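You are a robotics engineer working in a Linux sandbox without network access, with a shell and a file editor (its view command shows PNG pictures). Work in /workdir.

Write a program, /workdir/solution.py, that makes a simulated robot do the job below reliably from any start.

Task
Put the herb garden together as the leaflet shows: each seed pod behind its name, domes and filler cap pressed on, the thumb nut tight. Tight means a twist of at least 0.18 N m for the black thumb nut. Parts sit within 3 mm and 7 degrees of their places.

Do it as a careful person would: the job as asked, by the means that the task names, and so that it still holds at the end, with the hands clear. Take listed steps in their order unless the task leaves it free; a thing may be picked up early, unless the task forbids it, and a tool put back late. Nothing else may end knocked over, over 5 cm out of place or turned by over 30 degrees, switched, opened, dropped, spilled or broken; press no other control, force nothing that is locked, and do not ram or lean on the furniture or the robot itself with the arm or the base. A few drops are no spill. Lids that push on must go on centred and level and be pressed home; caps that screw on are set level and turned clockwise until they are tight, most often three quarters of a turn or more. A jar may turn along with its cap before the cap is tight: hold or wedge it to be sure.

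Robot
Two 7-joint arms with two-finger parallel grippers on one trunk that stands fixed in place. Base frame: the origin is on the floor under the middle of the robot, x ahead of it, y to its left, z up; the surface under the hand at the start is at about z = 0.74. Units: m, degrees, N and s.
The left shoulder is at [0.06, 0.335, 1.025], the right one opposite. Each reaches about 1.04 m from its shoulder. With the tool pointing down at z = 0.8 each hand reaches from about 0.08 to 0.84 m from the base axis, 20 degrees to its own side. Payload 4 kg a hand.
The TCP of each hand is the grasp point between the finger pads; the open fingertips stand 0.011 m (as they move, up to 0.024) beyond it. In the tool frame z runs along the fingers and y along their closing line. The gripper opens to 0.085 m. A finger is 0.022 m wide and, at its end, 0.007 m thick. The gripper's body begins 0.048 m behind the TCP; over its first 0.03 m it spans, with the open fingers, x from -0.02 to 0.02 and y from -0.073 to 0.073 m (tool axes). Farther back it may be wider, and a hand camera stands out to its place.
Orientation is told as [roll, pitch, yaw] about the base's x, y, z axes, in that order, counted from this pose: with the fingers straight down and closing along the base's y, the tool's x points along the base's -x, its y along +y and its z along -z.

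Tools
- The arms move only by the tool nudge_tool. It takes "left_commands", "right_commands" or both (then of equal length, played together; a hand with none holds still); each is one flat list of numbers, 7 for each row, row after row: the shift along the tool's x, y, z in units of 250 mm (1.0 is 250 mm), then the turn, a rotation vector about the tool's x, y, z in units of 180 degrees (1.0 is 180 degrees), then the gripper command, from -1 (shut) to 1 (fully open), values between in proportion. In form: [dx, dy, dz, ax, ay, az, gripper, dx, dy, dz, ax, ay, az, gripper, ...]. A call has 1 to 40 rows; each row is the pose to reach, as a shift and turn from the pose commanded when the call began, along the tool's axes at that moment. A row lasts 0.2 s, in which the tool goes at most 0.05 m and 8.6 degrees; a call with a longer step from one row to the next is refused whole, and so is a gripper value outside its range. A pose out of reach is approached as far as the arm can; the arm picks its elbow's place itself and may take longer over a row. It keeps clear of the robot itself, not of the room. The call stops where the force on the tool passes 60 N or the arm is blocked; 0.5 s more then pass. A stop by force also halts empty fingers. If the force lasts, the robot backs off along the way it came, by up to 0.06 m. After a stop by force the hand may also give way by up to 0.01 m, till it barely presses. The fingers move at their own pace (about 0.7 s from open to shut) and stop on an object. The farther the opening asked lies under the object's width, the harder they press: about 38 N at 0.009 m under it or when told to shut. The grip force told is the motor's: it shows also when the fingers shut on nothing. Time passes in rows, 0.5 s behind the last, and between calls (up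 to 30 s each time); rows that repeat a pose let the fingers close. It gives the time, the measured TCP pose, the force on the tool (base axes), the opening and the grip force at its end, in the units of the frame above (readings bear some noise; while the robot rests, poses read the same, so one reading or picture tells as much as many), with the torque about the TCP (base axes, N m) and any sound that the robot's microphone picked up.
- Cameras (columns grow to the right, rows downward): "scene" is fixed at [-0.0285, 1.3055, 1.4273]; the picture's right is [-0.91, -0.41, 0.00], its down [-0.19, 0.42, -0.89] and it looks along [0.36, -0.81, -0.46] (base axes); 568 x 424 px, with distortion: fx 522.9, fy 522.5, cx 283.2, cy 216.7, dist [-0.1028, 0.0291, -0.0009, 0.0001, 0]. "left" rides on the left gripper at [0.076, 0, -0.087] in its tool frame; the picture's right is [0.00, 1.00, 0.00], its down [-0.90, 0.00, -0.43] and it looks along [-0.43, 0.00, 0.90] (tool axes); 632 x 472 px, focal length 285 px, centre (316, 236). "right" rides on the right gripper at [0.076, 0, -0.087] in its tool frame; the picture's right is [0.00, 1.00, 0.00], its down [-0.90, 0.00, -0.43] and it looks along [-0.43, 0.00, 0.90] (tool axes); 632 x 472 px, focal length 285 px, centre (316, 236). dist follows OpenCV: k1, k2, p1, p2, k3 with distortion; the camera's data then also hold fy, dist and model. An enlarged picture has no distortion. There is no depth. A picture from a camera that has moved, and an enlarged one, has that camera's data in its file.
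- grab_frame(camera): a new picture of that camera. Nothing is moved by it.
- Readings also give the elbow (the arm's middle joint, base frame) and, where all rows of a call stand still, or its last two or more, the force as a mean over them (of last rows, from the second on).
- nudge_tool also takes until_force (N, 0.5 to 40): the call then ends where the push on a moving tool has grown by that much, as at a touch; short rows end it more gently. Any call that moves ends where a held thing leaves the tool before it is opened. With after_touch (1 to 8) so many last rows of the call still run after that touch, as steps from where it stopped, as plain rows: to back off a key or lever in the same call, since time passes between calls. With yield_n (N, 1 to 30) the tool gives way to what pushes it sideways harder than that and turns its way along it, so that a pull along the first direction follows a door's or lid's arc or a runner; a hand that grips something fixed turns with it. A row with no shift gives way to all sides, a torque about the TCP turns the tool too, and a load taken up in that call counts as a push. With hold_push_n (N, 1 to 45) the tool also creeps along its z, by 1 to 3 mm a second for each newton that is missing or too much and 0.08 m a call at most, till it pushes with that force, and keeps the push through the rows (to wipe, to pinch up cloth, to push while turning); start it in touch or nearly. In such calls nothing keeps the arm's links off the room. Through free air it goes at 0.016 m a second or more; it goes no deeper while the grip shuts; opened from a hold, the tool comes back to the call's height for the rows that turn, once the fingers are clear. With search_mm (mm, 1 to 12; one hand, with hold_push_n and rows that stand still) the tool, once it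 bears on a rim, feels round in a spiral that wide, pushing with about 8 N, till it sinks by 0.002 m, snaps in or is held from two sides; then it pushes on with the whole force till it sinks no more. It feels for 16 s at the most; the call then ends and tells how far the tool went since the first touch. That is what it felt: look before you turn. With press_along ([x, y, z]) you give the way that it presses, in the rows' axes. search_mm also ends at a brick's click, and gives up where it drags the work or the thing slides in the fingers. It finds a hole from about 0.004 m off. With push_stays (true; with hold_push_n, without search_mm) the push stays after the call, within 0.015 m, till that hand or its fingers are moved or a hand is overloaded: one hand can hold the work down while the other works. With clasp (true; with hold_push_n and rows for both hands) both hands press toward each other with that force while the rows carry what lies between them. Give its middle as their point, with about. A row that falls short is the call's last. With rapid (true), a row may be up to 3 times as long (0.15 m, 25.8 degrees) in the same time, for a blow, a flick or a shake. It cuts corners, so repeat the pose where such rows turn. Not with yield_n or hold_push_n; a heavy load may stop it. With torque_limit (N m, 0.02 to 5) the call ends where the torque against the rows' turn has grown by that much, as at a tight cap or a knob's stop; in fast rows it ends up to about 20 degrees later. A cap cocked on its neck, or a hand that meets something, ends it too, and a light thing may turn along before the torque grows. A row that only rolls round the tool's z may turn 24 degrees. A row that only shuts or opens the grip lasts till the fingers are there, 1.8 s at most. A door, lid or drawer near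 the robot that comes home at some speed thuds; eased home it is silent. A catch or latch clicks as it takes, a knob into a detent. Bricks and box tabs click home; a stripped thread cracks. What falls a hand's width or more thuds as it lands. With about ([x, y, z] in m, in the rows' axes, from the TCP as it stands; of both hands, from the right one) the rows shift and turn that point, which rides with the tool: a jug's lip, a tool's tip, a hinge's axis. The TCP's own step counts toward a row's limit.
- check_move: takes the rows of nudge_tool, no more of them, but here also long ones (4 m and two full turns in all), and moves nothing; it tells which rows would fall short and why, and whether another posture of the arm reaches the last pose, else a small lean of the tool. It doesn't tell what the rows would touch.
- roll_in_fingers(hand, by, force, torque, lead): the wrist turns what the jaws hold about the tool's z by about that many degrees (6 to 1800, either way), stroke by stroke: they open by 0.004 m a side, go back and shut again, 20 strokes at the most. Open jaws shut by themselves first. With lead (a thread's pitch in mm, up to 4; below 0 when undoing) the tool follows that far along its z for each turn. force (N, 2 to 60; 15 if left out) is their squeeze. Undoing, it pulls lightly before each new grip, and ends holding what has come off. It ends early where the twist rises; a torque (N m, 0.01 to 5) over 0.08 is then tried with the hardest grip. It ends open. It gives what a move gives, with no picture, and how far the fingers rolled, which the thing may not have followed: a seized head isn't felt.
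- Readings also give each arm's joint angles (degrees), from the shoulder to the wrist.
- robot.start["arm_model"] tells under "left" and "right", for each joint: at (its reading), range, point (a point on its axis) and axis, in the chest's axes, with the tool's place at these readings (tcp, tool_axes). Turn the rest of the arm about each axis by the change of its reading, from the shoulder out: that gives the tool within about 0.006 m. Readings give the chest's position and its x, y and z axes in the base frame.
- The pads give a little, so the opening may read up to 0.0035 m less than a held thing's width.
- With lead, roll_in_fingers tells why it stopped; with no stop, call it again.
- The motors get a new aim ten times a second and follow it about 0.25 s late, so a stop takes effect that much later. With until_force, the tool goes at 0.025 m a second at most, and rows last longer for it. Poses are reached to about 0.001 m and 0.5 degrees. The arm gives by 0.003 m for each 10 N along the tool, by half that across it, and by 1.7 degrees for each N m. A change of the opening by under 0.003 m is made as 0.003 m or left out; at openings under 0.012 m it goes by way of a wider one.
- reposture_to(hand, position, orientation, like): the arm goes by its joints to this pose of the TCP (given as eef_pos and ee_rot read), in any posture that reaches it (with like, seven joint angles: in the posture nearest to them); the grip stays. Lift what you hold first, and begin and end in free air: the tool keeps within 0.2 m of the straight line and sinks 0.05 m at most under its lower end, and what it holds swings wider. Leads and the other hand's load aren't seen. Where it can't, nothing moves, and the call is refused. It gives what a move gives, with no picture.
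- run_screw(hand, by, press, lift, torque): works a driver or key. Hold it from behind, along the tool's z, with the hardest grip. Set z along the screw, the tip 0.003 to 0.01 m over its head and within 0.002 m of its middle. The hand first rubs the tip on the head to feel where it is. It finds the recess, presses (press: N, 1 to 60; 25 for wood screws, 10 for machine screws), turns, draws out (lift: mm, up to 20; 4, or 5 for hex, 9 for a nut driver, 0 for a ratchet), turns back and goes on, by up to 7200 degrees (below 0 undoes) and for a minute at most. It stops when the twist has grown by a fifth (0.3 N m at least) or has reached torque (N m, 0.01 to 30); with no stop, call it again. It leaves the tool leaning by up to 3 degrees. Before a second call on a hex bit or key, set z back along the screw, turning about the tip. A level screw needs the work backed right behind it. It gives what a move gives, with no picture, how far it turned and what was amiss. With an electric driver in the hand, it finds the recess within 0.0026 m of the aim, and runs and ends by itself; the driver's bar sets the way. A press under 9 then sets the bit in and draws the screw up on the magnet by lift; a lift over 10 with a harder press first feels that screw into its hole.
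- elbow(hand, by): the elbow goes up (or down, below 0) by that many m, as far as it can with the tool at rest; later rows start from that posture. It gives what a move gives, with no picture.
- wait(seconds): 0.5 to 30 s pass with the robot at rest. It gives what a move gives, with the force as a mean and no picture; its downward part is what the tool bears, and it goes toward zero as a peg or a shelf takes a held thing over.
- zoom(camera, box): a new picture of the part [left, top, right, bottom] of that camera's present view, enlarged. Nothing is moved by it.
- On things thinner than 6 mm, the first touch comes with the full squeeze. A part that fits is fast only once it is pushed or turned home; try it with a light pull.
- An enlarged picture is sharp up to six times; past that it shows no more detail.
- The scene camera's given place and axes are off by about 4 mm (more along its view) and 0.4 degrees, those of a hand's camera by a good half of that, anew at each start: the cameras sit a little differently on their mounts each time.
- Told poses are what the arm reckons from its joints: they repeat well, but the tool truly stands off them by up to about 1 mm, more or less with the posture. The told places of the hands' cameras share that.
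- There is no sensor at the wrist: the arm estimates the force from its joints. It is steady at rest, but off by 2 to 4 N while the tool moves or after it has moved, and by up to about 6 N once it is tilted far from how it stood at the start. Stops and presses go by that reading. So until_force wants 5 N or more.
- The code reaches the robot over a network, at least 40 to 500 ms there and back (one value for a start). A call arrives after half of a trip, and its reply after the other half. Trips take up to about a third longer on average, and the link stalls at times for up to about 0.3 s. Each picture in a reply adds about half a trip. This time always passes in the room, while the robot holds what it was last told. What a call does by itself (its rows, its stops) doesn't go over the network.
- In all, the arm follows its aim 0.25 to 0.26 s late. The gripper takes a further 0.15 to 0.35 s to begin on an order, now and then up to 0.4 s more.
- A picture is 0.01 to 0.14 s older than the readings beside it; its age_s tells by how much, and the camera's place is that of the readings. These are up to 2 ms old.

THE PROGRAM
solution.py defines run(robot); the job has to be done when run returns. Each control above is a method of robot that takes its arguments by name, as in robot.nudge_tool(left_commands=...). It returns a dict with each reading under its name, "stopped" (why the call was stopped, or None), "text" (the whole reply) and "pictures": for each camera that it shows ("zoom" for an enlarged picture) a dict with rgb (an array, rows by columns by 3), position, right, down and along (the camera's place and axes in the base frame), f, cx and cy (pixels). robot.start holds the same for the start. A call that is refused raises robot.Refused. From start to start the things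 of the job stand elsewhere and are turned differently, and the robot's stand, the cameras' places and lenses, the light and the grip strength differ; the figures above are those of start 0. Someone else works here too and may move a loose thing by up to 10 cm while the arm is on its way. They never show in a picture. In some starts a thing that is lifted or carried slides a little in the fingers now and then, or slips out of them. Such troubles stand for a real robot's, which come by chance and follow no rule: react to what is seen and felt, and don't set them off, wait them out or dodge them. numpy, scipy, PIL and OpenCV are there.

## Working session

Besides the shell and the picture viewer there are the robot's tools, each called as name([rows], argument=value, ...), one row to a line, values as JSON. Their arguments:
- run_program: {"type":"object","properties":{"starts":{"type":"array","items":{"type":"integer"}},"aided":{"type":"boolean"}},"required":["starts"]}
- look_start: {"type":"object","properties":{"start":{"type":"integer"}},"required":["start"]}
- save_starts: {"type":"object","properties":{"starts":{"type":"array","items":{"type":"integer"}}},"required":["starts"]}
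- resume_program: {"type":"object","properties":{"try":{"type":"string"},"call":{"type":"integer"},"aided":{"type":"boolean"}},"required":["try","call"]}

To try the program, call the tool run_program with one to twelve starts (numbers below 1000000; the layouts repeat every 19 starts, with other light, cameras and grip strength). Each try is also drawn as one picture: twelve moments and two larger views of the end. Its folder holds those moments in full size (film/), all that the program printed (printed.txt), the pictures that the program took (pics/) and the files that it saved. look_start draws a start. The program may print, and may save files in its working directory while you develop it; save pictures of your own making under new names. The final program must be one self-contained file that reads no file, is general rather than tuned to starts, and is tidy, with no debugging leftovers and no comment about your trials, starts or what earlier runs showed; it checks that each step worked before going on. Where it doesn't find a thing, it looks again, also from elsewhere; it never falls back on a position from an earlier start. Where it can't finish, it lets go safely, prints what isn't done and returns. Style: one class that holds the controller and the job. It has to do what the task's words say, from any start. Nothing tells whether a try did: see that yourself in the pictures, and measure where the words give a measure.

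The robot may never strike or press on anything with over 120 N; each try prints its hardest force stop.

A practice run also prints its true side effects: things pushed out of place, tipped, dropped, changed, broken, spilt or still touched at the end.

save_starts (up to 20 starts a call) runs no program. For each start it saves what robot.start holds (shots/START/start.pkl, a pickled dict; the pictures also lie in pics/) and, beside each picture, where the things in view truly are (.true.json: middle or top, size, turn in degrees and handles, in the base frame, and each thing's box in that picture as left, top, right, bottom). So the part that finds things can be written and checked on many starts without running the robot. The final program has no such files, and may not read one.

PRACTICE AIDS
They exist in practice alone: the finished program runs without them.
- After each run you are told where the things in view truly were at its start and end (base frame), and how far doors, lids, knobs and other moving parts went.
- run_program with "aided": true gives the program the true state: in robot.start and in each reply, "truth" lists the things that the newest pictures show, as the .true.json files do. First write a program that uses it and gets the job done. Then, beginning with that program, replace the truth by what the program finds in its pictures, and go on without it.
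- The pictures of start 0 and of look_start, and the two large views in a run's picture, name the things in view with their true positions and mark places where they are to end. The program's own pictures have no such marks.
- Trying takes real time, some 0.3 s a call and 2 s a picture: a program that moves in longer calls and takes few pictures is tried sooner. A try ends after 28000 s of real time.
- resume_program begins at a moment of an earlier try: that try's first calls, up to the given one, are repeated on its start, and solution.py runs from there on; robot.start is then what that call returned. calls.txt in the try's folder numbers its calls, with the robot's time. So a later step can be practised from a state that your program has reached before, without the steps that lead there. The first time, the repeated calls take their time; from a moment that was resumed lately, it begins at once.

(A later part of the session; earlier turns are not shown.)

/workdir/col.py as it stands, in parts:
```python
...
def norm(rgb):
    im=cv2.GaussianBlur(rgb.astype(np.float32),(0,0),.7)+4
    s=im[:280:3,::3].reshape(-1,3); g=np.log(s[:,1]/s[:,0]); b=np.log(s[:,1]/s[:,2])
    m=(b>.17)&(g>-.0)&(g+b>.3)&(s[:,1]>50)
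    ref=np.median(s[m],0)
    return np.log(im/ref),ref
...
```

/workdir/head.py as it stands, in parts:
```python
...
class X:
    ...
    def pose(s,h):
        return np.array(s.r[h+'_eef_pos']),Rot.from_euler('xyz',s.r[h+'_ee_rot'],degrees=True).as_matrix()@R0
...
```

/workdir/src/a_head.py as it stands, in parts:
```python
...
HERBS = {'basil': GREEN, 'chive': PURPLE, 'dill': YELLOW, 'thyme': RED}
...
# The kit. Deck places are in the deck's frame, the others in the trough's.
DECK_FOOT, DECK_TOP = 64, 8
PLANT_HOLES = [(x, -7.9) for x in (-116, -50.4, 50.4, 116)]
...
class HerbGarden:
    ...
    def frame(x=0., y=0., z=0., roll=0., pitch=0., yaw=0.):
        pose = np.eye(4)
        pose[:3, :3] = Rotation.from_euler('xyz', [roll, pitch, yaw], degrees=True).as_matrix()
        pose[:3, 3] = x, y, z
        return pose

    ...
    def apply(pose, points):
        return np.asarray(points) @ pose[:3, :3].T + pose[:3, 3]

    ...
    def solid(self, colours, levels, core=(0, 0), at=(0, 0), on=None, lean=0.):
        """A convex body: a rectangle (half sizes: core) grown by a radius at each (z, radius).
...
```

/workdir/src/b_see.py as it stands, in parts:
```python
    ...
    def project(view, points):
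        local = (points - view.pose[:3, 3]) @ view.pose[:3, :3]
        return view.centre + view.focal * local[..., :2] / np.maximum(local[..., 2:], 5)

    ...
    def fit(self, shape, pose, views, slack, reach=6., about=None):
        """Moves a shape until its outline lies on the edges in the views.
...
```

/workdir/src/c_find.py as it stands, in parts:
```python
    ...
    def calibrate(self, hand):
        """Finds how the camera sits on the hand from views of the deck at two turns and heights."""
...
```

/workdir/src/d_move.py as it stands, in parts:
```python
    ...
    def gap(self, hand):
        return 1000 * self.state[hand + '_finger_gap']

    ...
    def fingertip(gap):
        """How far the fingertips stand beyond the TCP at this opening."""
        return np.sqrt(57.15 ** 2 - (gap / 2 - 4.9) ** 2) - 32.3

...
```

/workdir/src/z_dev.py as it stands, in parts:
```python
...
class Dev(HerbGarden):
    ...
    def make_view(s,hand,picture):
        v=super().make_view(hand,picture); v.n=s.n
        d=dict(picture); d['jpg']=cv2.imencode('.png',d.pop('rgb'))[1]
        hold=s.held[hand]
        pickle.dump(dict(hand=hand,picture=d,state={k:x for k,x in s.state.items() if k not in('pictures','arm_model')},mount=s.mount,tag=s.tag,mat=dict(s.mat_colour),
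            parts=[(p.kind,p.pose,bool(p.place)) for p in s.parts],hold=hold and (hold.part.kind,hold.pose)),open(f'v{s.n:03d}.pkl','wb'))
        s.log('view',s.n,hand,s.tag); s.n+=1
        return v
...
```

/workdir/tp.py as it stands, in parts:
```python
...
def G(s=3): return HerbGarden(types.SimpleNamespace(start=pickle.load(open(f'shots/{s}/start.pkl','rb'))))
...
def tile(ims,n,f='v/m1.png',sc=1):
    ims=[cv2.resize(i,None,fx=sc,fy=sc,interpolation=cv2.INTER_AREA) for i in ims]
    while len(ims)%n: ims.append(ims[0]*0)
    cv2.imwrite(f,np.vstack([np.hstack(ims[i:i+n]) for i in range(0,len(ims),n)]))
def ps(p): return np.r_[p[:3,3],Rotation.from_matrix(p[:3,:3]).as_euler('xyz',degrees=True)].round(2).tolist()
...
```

View /workdir/start0/pics/000_scene.png

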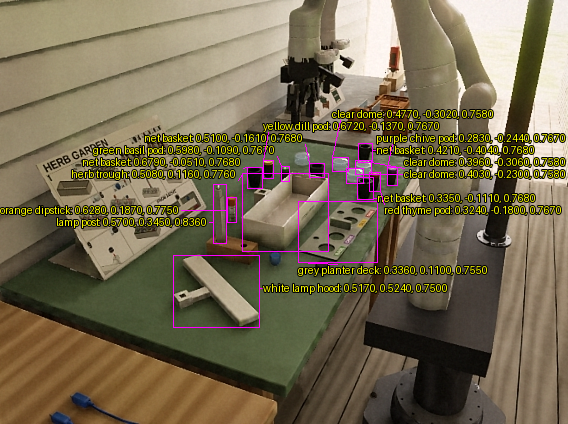

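```bash
cd /workdir && ls runs runs/012_start0 && cat >> tp.py <<'EOF'
def load(run,s,n,g=None,mount=False):
    d=pickle.load(open(f'runs/{run:03d}_start{s}/v{n:03d}.pkl','rb'))
    p=dict(d['picture']); p['rgb']=cv2.imdecode(p.pop('jpg'),1)
    g.state={**g.state,**d['state']}
    if mount: g.mount=d['mount']; g.mat_colour=dict(d['mat'])
    v=g.make_view(d['hand'],p); v.rgb=p['rgb']; v.d=d; return v
EOF
python -c "
from tp import *
g=G(0)
V=[load(12,0,n,g) for n in range(17)]
tile([v.rgb[:,:,::-1] for v in V[:12]],4,sc=.75)
tile([cv2.resize(v.rgb[:,:,::-1],(632,472)) for v in V[12:]],3,'v/m2.png',sc=.75)
for t in V[5].d['state']['truth']: print(t)
"
```

```text
runs:
002_start3
003_start3
004_start3
005_start3
006_start22
006_start24
006_start3
006_start5
007_start3
008_start3
009_start3
010_start12
010_start3
011_start3
012_start0
012_start10
012_start13
012_start14
012_start16
012_start2
012_start4
012_start6
012_start7
012_start9

runs/012_start0:
calls.txt
film
film.png
log.txt
pics
printed.txt
solution.py
v000.pkl
v001.pkl
v002.pkl
v003.pkl
v004.pkl
v005.pkl
v006.pkl
v007.pkl
v008.pkl
v009.pkl
v010.pkl
v011.pkl
v012.pkl
v013.pkl
v014.pkl
v015.pkl
v016.pkl
{'name': 'herb trough', 'centre': [0.508, 0.116, 0.776], 'size': [0.33, 0.157, 0.072], 'yaw': -90.0, 'tilt': 0, 'foot_top_z': [0.74, 0.812]}
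{'name': 'grey planter deck', 'centre': [0.336, 0.11, 0.755], 'size': [0.316, 0.106, 0.03], 'yaw': -93.0, 'tilt': 0, 'foot_top_z': [0.74, 0.77]}
{'name': 'net basket', 'centre': [0.421, -0.404, 0.768], 'size': [0.047, 0.047, 0.056], 'yaw': 58.0, 'tilt': 0, 'foot_top_z': [0.74, 0.796]}
{'name': 'green basil pod', 'centre': [0.598, -0.109, 0.767], 'size': [0.03, 0.03, 0.054], 'yaw': -70.0, 'tilt': 0, 'foot_top_z': [0.74, 0.794]}
{'name': 'net basket', 'centre': [0.51, -0.161, 0.768], 'size': [0.047, 0.047, 0.056], 'yaw': 64.0, 'tilt': 0, 'foot_top_z': [0.74, 0.796]}
{'name': 'purple chive pod', 'centre': [0.283, -0.244, 0.767], 'size': [0.03, 0.03, 0.054], 'yaw': -117.0, 'tilt': 0, 'foot_top_z': [0.74, 0.794]}
{'name': 'net basket', 'centre': [0.679, -0.051, 0.768], 'size': [0.047, 0.047, 0.056], 'yaw': -68.0, 'tilt': 0, 'foot_top_z': [0.74, 0.796]}
{'name': 'yellow dill pod', 'centre': [0.672, -0.137, 0.767], 'size': [0.03, 0.03, 0.054], 'yaw': -124.0, 'tilt': 0, 'foot_top_z': [0.74, 0.794]}
{'name': 'net basket', 'centre': [0.335, -0.111, 0.768], 'size': [0.047, 0.047, 0.056], 'yaw': -69.0, 'tilt': 0, 'foot_top_z': [0.74, 0.796]}
{'name': 'red thyme pod', 'centre': [0.324, -0.18, 0.767], 'size': [0.03, 0.03, 0.054], 'yaw': -107.0, 'tilt': 0, 'foot_top_z': [0.74, 0.794]}
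{'name': 'orange dipstick', 'centre': [0.628, 0.187, 0.775], 'size': [0.022, 0.022, 0.071], 'yaw': -150.0, 'tilt': 0, 'foot_top_z': [0.74, 0.811]}
{'name': 'lamp post', 'centre': [0.57, 0.345, 0.836], 'size': [0.018, 0.018, 0.181], 'yaw': -90.0, 'tilt': 0, 'foot_top_z': [0.746, 0.927]}
{'name': 'white lamp hood', 'centre': [0.517, 0.524, 0.75], 'size': [0.28, 0.123, 0.02], 'yaw': -32.0, 'tilt': 0, 'foot_top_z': [0.74, 0.76]}
{'name': 'clear dome', 'centre': [0.403, -0.23, 0.758], 'size': [0.055, 0.055, 0.036], 'yaw': -85.0, 'tilt': 0, 'foot_top_z': [0.74, 0.776]}
{'name': 'clear dome', 'centre': [0.396, -0.306, 0.758], 'size': [0.055, 0.055, 0.036], 'yaw': -92.0, 'tilt': 0, 'foot_top_z': [0.74, 0.776]}
{'name': 'clear dome', 'centre': [0.477, -0.302, 0.758], 'size': [0.055, 0.055, 0.036], 'yaw': -89.0, 'tilt': 0, 'foot_top_z': [0.74, 0.776]}
```

View /workdir/v/m1.png

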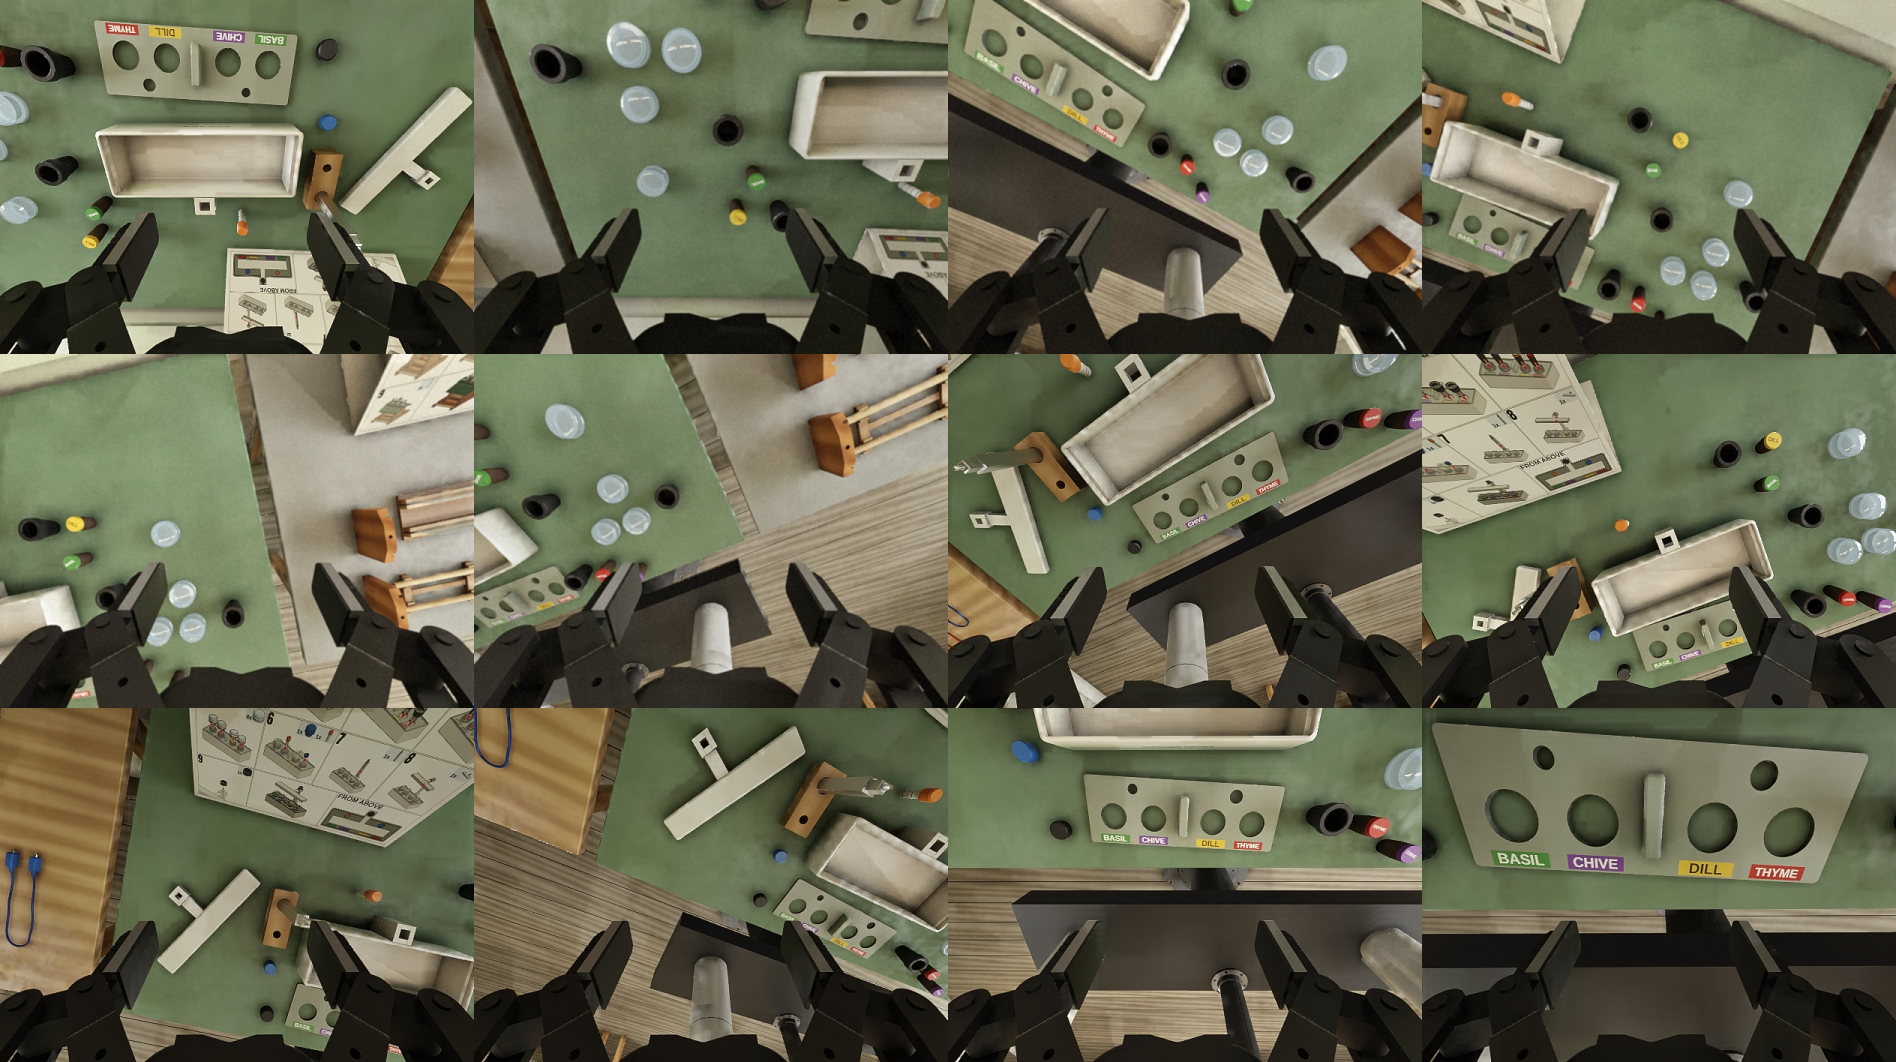

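View /workdir/v/m2.png

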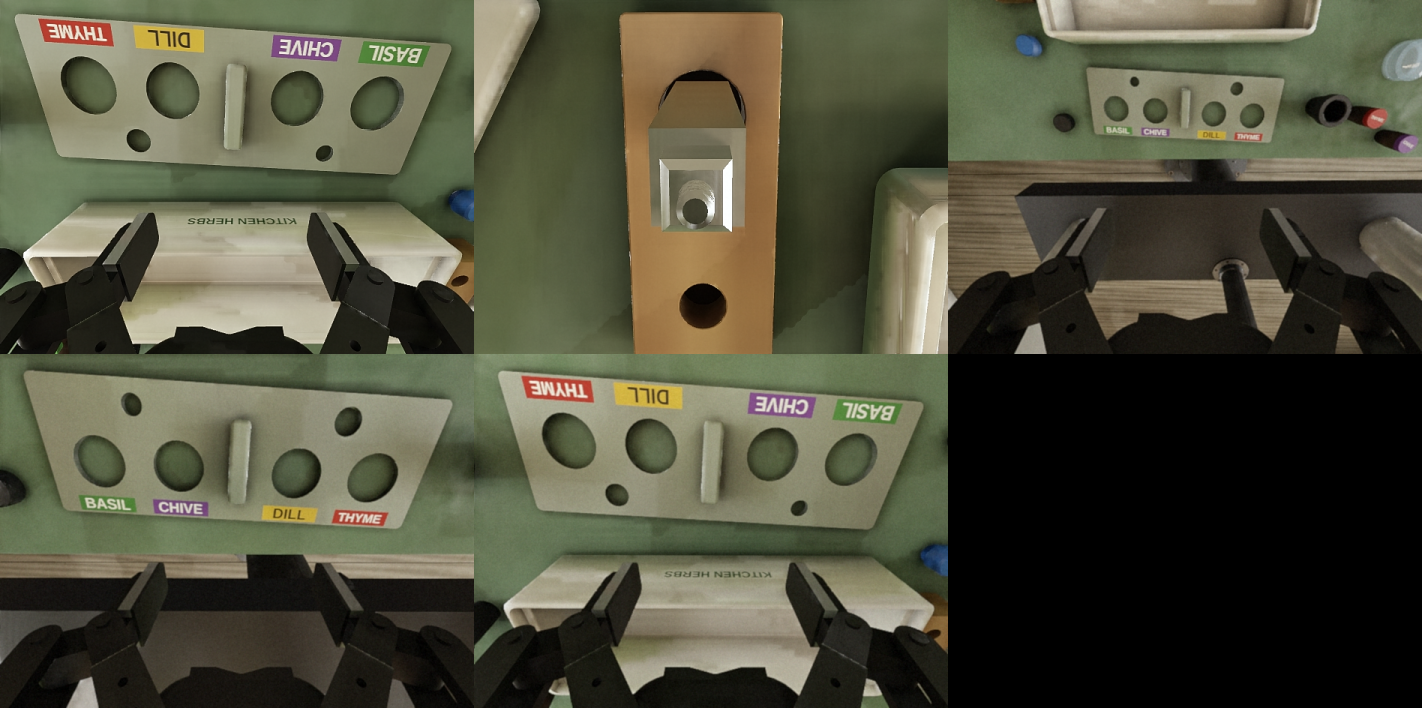

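```bash
cd /workdir && cat > t3.py <<'EOF'
from tp import *
import sys
S=[0,2,4,6,7,9,10,13,14,16]
for s in S:
    g=G(s); V={n:load(12,s,n,g) for n in (0,1,10,11,12,14,15,16)}
    deck=[p for k,p,_ in V[10].d['parts'] if k=='deck'][0]
    for h,ns in(('l',(10,11,12)),('r',(14,15,16))):
        out=[]
        for n in ns:
            v=V[n]
            r=g.fit(g.shapes['deck'],deck,[v],(9,9,9,2,2,3),10)
            r=g.fit(g.shapes['deck'],r.pose,[v],(9,9,9,2,2,3),4)
            d=np.linalg.inv(deck)@r.pose
            dist=np.linalg.norm(deck[:3,3]-v.told[:3,3])
            # error in camera frame
            e=v.told[:3,:3].T@(r.pose[:3,3]-deck[:3,3])
            out.append(f'd{dist:.0f} e{e.round(1).tolist()} z{d[2,3]:.1f} m{r.match:.2f}')
        print(s,h,f'f{v.focal:.1f}',v.centre,' | '.join(out))
EOF
python t3.py
```

```text
0 l f284.8 [315.5 235.5] d380 e[-3.9, -0.4, 1.7] z-1.7 m0.97 | d191 e[-3.5, -0.7, 1.8] z-1.9 m1.00 | d191 e[-1.8, 0.4, 2.5] z-2.1 m1.00
0 r f284.8 [315.5 235.5] d382 e[0.7, -0.8, 5.8] z-5.6 m0.92 | d190 e[0.4, -1.5, 5.1] z-5.3 m0.99 | d191 e[3.3, -1.3, 5.3] z-5.3 m1.00
2 l f284.8 [315.5 235.5] d382 e[0.2, -2.4, -0.1] z-0.9 m0.97 | d191 e[-0.5, -2.0, 0.0] z-0.9 m1.00 | d191 e[-0.1, -0.9, 0.4] z-0.7 m1.00
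2 r f284.8 [315.5 235.5] d382 e[1.6, -1.9, -1.6] z0.6 m0.91 | d191 e[0.6, -2.0, -1.6] z0.6 m1.00 | d191 e[0.8, -1.5, -0.2] z-0.4 m1.00
4 l f284.8 [315.5 235.5] d383 e[-3.9, -0.5, 0.0] z-0.2 m0.96 | d190 e[-3.5, -0.8, 0.0] z-0.4 m1.00 | d190 e[-2.5, -0.3, 0.3] z-0.3 m1.00
4 r f284.8 [315.5 235.5] d381 e[-2.8, 2.5, 5.8] z-4.1 m0.96 | d191 e[-2.1, 1.8, 5.0] z-3.8 m0.99 | d191 e[-0.3, -0.8, 3.9] z-3.8 m1.00
6 l f284.8 [315.5 235.5] d379 e[0.9, -3.0, 4.0] z-4.9 m0.95 | d191 e[1.4, -2.5, 4.1] z-4.8 m0.99 | d190 e[1.7, -2.1, 4.5] z-4.9 m1.00
6 r f284.8 [315.5 235.5] d380 e[-2.2, -0.7, 7.0] z-6.6 m0.98 | d191 e[-1.9, -1.0, 6.5] z-6.3 m1.00 | d191 e[-0.8, -1.5, 6.7] z-6.7 m1.00
7 l f284.8 [315.5 235.5] d381 e[1.8, -4.0, 8.8] z-9.7 m0.95 | d190 e[0.7, -3.5, 8.5] z-9.2 m0.99 | d191 e[-1.5, -2.7, 9.3] z-9.5 m1.00
7 r f284.8 [315.5 235.5] d383 e[-0.5, -3.1, 4.4] z-5.4 m0.97 | d192 e[-0.2, -3.1, 4.7] z-5.6 m1.00 | d190 e[0.1, -0.4, 5.6] z-5.2 m1.00
9 l f284.8 [315.5 235.5] d380 e[-2.6, -1.4, 4.5] z-4.7 m0.97 | d192 e[-2.9, -0.8, 4.2] z-4.1 m0.99 | d190 e[-3.1, -0.4, 4.5] z-4.3 m1.00
9 r f284.8 [315.5 235.5] d383 e[-1.2, -1.9, -1.6] z0.6 m0.92 | d191 e[-1.8, -1.3, -1.6] z0.9 m0.97 | d190 e[-0.7, -1.5, -1.9] z1.1 m1.00
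10 l f284.8 [315.5 235.5] d384 e[-0.1, -3.2, 3.0] z-4.1 m0.97 | d190 e[-0.3, -2.2, 3.3] z-4.0 m1.00 | d190 e[-1.4, -2.7, 3.5] z-4.3 m1.00
10 r f284.8 [315.5 235.5] d384 e[-0.5, -0.8, 3.3] z-3.3 m0.98 | d191 e[0.1, -1.3, 2.9] z-3.2 m0.99 | d191 e[-0.1, -1.3, 2.9] z-3.1 m1.00
13 l f284.8 [315.5 235.5] d382 e[-1.9, -3.1, 6.6] z-7.3 m0.98 | d190 e[-2.7, -2.5, 6.7] z-7.1 m1.00 | d190 e[-0.8, -0.2, 7.3] z-6.7 m1.00
13 r f284.8 [315.5 235.5] d382 e[3.4, -1.6, 0.8] z-1.4 m0.99 | d190 e[2.2, -1.3, 0.7] z-1.1 m1.00 | d191 e[2.8, -2.3, 0.3] z-1.3 m1.00
14 l f284.8 [315.5 235.5] d382 e[0.7, -1.5, -3.1] z2.1 m0.95 | d190 e[0.5, -1.6, -2.8] z1.8 m0.99 | d191 e[1.5, -2.2, -3.3] z2.1 m1.00
14 r f284.8 [315.5 235.5] d381 e[2.3, -2.4, -0.2] z-0.9 m0.95 | d190 e[2.5, -1.5, 0.9] z-1.5 m0.99 | d193 e[2.9, -3.7, -0.4] z-1.2 m1.00
16 l f284.8 [315.5 235.5] d382 e[1.3, 0.3, 4.6] z-4.1 m0.95 | d191 e[0.8, -0.4, 4.0] z-3.8 m1.00 | d190 e[2.3, -0.2, 4.4] z-4.1 m1.00
16 r f284.8 [315.5 235.5] d384 e[-1.0, 1.9, 6.3] z-4.8 m0.96 | d190 e[-0.6, 1.4, 5.9] z-4.7 m1.00 | d190 e[-0.0, -1.2, 4.7] z-4.8 m1.00
```

```bash
cd /workdir && cat > t4.py <<'EOF'
from tp import *
S=[0,2,4,6,7,9,10,13,14,16]
def tpose(g,t,off=0): return g.frame(*np.array(t['centre'][:2])*1000,t['foot_top_z'][0]*1000,yaw=t['yaw'])@g.frame(0,off)
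for s in S:
    g=G(s); m=load(12,s,16,g).d
    V=[load(12,s,n,g) for n in range(17)]
    T={}
    for v in V:
        for t in v.d['state']['truth']: T[t['name']]=t
    deck=tpose(g,T['grey planter deck'])
    g.parts=[Record(kind='deck',pose=deck,place=None)]
    for h,ns in(('left',(10,11,12)),('right',(14,15,16))):
        it=iter([V[n] for n in ns]); g.travel=lambda *a:None; g.look=lambda h:next(it); g.calibrate(h)
    pickle.dump(g.mount,open(f'v/mount{s}.pkl','wb'))
    for v in V: v.pose=v.told@g.mount[v.hand]
    out=[]
    for kind,name,off in(('deck','grey planter deck',0),('trough','herb trough',-18.5),('hood','white lamp hood',0)):
        p=tpose(g,T[name],off); zs=[]
        for v in V[:10]:
            r=g.fit(g.shapes[kind],p,[v],(9,9,9,.3,.3,3),6)
            if r.shown>.9 and r.match>.75: zs.append(ps(np.linalg.inv(p)@r.pose)[:3])
        out.append(f'{kind} {[z[2] for z in zs]} {np.mean(zs,0)[:2].round(1) if zs else 0}')
    print(s,*out)
EOF
python t4.py
```

```text
0 deck [-0.18, -2.19, -0.74] [-1.3  0. ] trough [2.32, 2.66, 2.66] [-0.7  0.1] hood [-0.89, 0.37, 0.13, 0.07] [-0.4  1.4]
2 deck [0.37, 0.64, 0.08, -0.35] [-0.   1.2] trough [3.89] [-0.9 -0. ] hood [-1.59, -0.97, 1.08] [-1.3 -0.5]
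4 deck [-0.6, -0.03, -2.85, 0.03, -0.87, -1.31] [-1.1 -0.5] trough [1.87, 3.73] [-1.6 -0.9] hood [-0.9] [-1.3 -2.2]
6 deck [-1.07, -0.54, -0.14, -1.52] [-1.2  0.3] trough [2.3, 2.45] [0.6 1.2] hood [-1.06] [1.8 1.2]
7 deck [-0.05, -0.48, -2.19] [1.1 0.7] trough [2.57] [ 0.2 -0. ] hood [0.0, 0.72, -0.21] [0.6 0.2]
9 deck [0.11, -1.48, -1.28] [ 0.1 -0.3] trough [2.36, 2.47, 2.06] [ 0.5 -0. ] hood [-1.75] [-0.6  2.2]
10 deck [-0.39, -1.7, -0.21, -1.15] [-0.  -0.7] trough [2.33, 2.18, 3.41] [-0.   0.4] hood [-0.9, -1.09] [-1.1  0.7]
13 deck [-0.16, -0.24, -1.23] [ 0.7 -1. ] trough [2.19, 2.69] [-0.5  0.8] hood [-0.26] [0.9 0.1]
14 deck [0.21, -0.24] [-1.1 -0.9] trough [2.28, 1.81, 2.02] [-0.6  0.5] hood [-0.5, -2.5] [-0.8  0.9]
16 deck [-0.81, 0.13, -0.59, -0.36, -0.76, -2.5] [-0.3 -1. ] trough [2.33, 2.51] [ 2.7 -0.8] hood [-0.69, 1.13] [-1.8  1.1]
```

```bash
cd /workdir && cat > t5.py <<'EOF'
from tp import *
S=[0,2,7,14]
ims=[]
for s in S:
    g=G(s); g.mount=pickle.load(open(f'v/mount{s}.pkl','rb'))
    for n in (12,16):
        v=load(12,s,n,g); gap=g.gap(v.hand); tip=g.fingertip(gap)
        sc=5; im=cv2.resize(v.rgb[:,:,::-1],None,fx=sc,fy=sc,interpolation=cv2.INTER_CUBIC)
        im=(255*(im/255.)**.6).astype(np.uint8)
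        for sg in (-1,1):
            for x in (-11,11):
                for y in (0,7):
                    p=(g.project(v,g.apply(v.tool,(x,sg*(gap/2+y),tip)))+.5)*sc-.5
                    cv2.circle(im,(int(p[0]),int(p[1])),3,(0,0,255),-1)
        a=np.hstack([im[265*sc:335*sc,165*sc:235*sc],im[265*sc:335*sc,395*sc:465*sc]])
        cv2.putText(a,f'{s} {v.hand} {ps(g.mount[v.hand])}',(5,20),0,.6,(255,255,255),2)
        ims.append(a)
tile(ims,2)
EOF
python t5.py
```

```text
(no output)
```

View /workdir/v/m1.png

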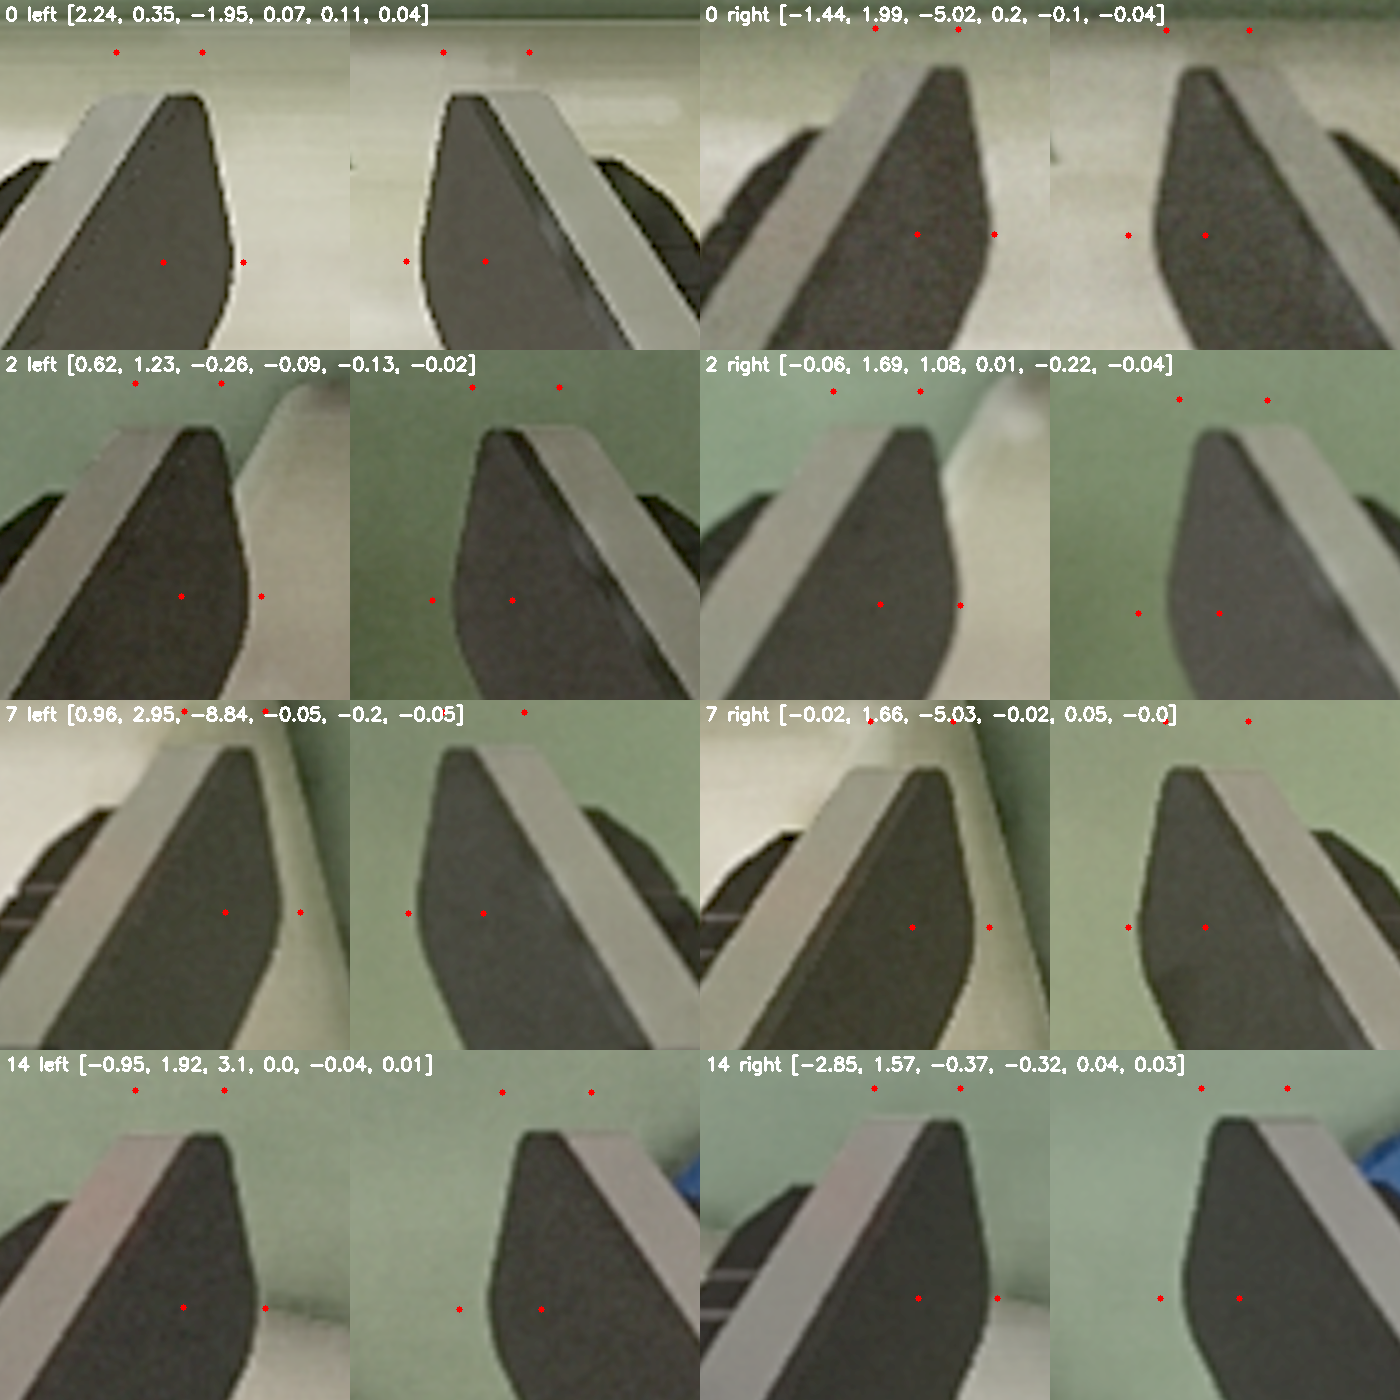

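```bash
cd /workdir && cat > t6.py <<'EOF'
from tp import *
S=[0,2,4,6,7,9,10,13,14,16]
def tpose(g,t,off=0): return g.frame(*np.array(t['centre'][:2])*1000,t['foot_top_z'][0]*1000,yaw=t['yaw'])@g.frame(0,off)
for s in S:
    g=G(s); g.mount=pickle.load(open(f'v/mount{s}.pkl','rb'))
    V=[load(12,s,n,g) for n in range(17)]
    T={}
    for v in V:
        for t in v.d['state']['truth']: T[t['name'],tuple(t['centre'])]=t
    out=[]
    for (name,_),t in T.items():
        kind=next((k for k in (*HERBS,'basket','deck','trough','hood') if k in name),None)
        if not kind: continue
        p=tpose(g,t,-18.5*(kind=='trough'))
        sh=g.shapes[kind]
        if kind in HERBS: sh=[g.solid(HERBS[kind],[(53.9,15),(54,15)])]
        vs=[v for v in V if g.fit(sh,p,[v],(3,3,3,0,0,1),6).shown>.9]
        if len(vs)<3: continue
        r=g.fit(sh,p,vs,(9,9,9,0,0,3),6)
        out.append(f'{kind}{len(vs)} {r.pose[2,3]-740:.1f}')
    print(s,*sorted(out))
EOF
python t6.py
```

```text
0 basil5 -1.3 basket3 0.8 basket4 1.5 basket6 2.1 basket7 1.7 chive4 1.1 deck9 -0.0 dill4 1.0 hood4 2.0 thyme6 1.2 trough3 3.6
2 basil4 -0.1 basket3 1.2 basket4 0.3 basket5 2.0 basket7 0.3 chive4 -0.5 deck9 0.1 dill3 1.0 hood3 -2.3 thyme8 0.1
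4 basil5 0.7 basket4 1.7 basket4 2.5 basket5 2.7 chive7 0.9 deck12 0.0 dill4 0.7 thyme7 0.9
6 basil7 0.9 basket3 1.0 basket6 1.5 basket6 1.7 chive5 -0.2 deck10 -0.1 dill4 0.6 thyme4 0.1
7 basil5 -3.2 basket4 1.9 basket4 2.5 basket6 1.6 basket8 1.4 chive6 -0.4 deck9 -0.2 dill6 1.0 hood3 1.6 thyme4 -0.1
9 basil3 0.6 basket3 3.0 basket6 2.0 basket6 2.6 deck9 0.1 dill5 2.1 thyme4 0.5 trough3 3.3
10 basil5 1.4 basket4 1.8 basket8 2.1 basket9 1.5 chive7 0.6 deck10 -0.1 dill4 2.0 thyme5 0.8 trough3 3.1
13 basil5 -1.9 basket4 2.4 basket4 2.5 chive5 -0.4 deck9 0.2 dill4 1.9 thyme6 0.7
14 basil5 0.9 basket4 1.6 basket4 2.3 deck8 -0.1 dill4 0.5 thyme5 1.5 trough3 2.0
16 basil6 0.4 basket4 1.1 basket6 1.4 basket7 1.4 basket8 1.8 chive8 0.5 deck12 -0.0 dill4 0.8 thyme7 1.3
```

```bash
cd /workdir && cat > t5.py <<'EOF'
from tp import *
ims=[]
for s,n in ((0,11),(0,12),(2,11),(7,12)):
    g=G(s); g.mount=pickle.load(open(f'v/mount{s}.pkl','rb'))
    v=load(12,s,n,g); deck=[p for k,p,_ in v.d['parts'] if k=='deck'][0]
    deck=g.fit(g.shapes['deck'],deck,[v],(9,9,9,2,2,3),6).pose
    sc=6; im=cv2.resize(v.rgb[:,:,::-1],None,fx=sc,fy=sc,interpolation=cv2.INTER_CUBIC)
    for k in (0,3):
        for z,c in((8,(0,0,255)),(2,(255,0,0)),(0,(0,255,255))):
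            a=np.radians(np.arange(0,360,15)); P=np.c_[np.cos(a)*21.2+PLANT_HOLES[k][0],np.sin(a)*21.2+PLANT_HOLES[k][1],0*a+z]
            for p in (g.project(v,g.apply(deck,P))+.5)*sc-.5: cv2.circle(im,(int(p[0]),int(p[1])),2,c,-1)
        c=(g.project(v,g.apply(deck,(*PLANT_HOLES[k],8)))*sc).astype(int)
        ims.append(cv2.getRectSubPix(im,(480,520),(float(c[0]),float(c[1]))))
tile(ims,4)
EOF
python t5.py
```

```text
(no output)
```

View /workdir/v/m1.png

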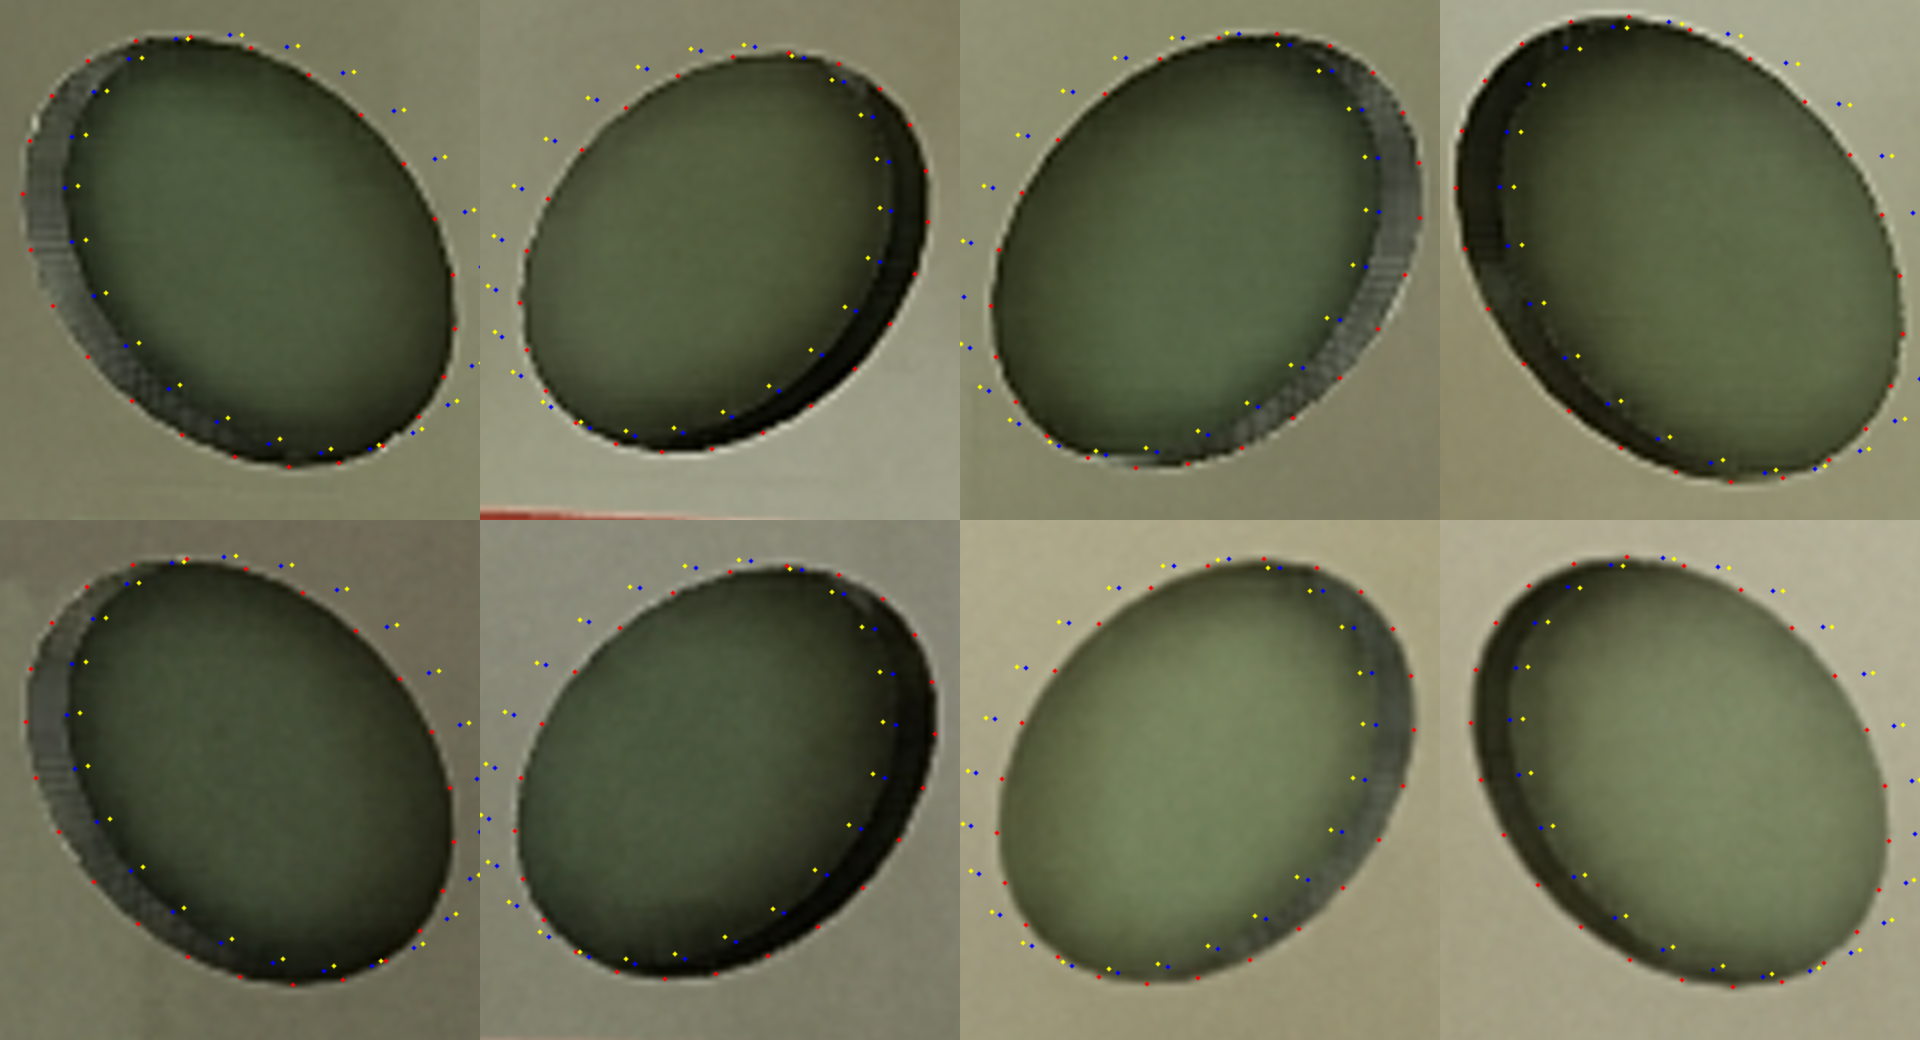

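```bash
cd /workdir && sed -i 's/^DECK_FOOT, DECK_TOP = 64, 8/DECK_FOOT, DECK_TOP = 64, 6/' src/a_head.py && python t4.py | cut -c1-200 && cat > t5.py <<'EOF'
from tp import *
ims=[]
for s in (0,2,4,6,7,9):
    g=G(s); g.mount=pickle.load(open(f'v/mount{s}.pkl','rb'))
    ims.append(cv2.resize(cv2.imread(f'shots/{s}/pics/000_scene.png'),(632,472)))
    for n in (7,8): ims.append(load(12,s,n,g).rgb[:,:,::-1])
tile(ims,6,sc=.5)
EOF
python t5.py
```

```text
0 deck [-0.14, -1.63, -0.6] [-1.2  0.1] trough [0.35, 0.79, 0.79] [-0.7  0.5] hood [-2.9, -1.56, -1.77, -1.88] [-0.3  1.5]
2 deck [0.42, 0.69, -0.51, -0.31] [-0.2  1.2] trough [1.99] [-1.5 -0.4] hood [-3.55, -2.78, -0.77] [-1.5 -0.5]
4 deck [-0.22, 0.37, -2.07, 0.06, -0.56, -0.92] [-1.1 -0.3] trough [0.11, 1.89] [-1.5 -0.3] hood [-2.74] [-2. -2.]
6 deck [-0.97, -0.62, -0.07, -0.88] [-1.1  0.3] trough [0.45, 0.58] [0.5 0.6] hood [-3.09] [1.1 1.1]
7 deck [-0.01, -0.43, -1.6] [0.9 0.7] trough [0.72] [0.8 0.2] hood [-1.93, -1.12, -2.06] [0.8 0.2]
9 deck [0.13, -1.22, -1.26] [ 0.1 -0.2] trough [0.39, 0.69, 0.17] [0.5 0.4] hood [-3.79] [-0.6  2.2]
10 deck [-0.33, -1.41, -0.18, -0.73] [-0.1 -0.7] trough [0.4, 0.38, 1.55] [-0.   0.8] hood [-2.79, -2.93] [-1.1  1. ]
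13 deck [-0.02, -0.2, -1.09] [ 0.6 -1. ] trough [0.41, 0.91] [-0.4  1.4] hood [-2.13] [0.2 0. ]
14 deck [0.04, -0.99] [-1.  -1.3] trough [0.31, -0.08, 0.31] [-0.2  0.6] hood [-2.38, -4.79] [-0.7  0.8]
16 deck [-0.76, 0.19, -0.56, -0.39, -0.74, -1.74] [-0.4 -1. ] trough [0.62, 0.64] [ 2.  -0.8] hood [-3.85, -2.64, -0.7] [-1.4  2.2]
```

View /workdir/v/m1.png

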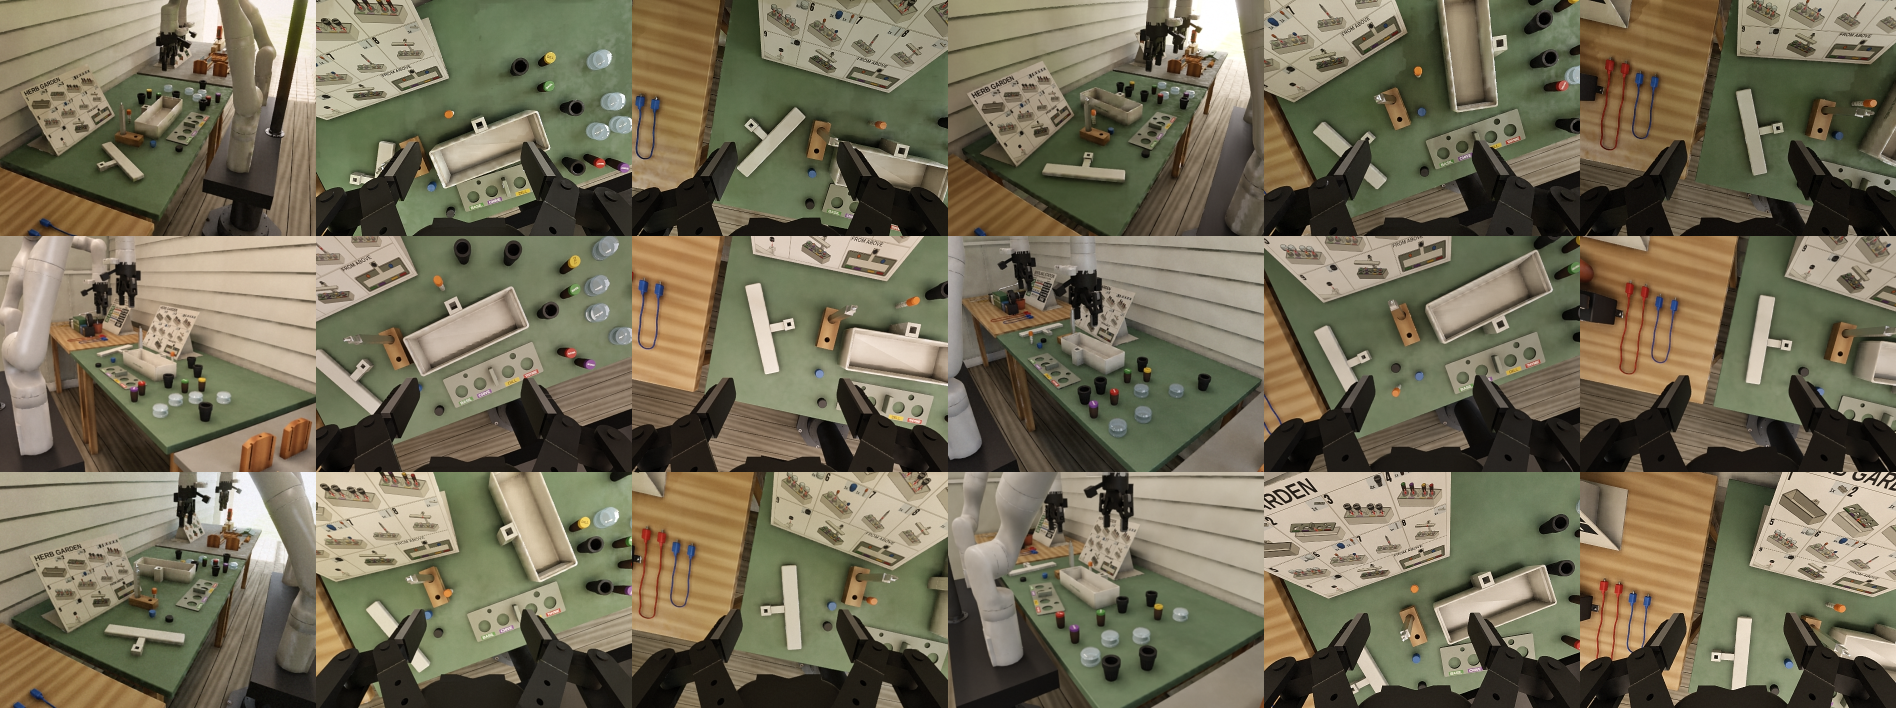

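```bash
cd /workdir && cat > t5.py <<'EOF'
from tp import *
ims=[]
for s in (0,2,7):
    im=cv2.imread(f'shots/{s}/pics/000_scene.png')[90:330,0:240]
    im=cv2.resize(im,None,fx=2.5,fy=2.5,interpolation=cv2.INTER_CUBIC); ims.append(im)
tile(ims,3)
EOF
python t5.py; cat shots/0/pics/000_scene.json
```

```text
{"position": [-0.0285, 1.3055, 1.4273], "right": [-0.9136, -0.4067, 0.0], "down": [-0.1872, 0.4205, -0.8878], "along": [0.3611, -0.811, -0.4603], "f": 522.9, "cx": 283.2, "cy": 216.7, "fy": 522.5, "dist": [-0.1028, 0.0291, -0.0009, 0.0001, 0], "model": "radial", "age_s": 0.055}
```

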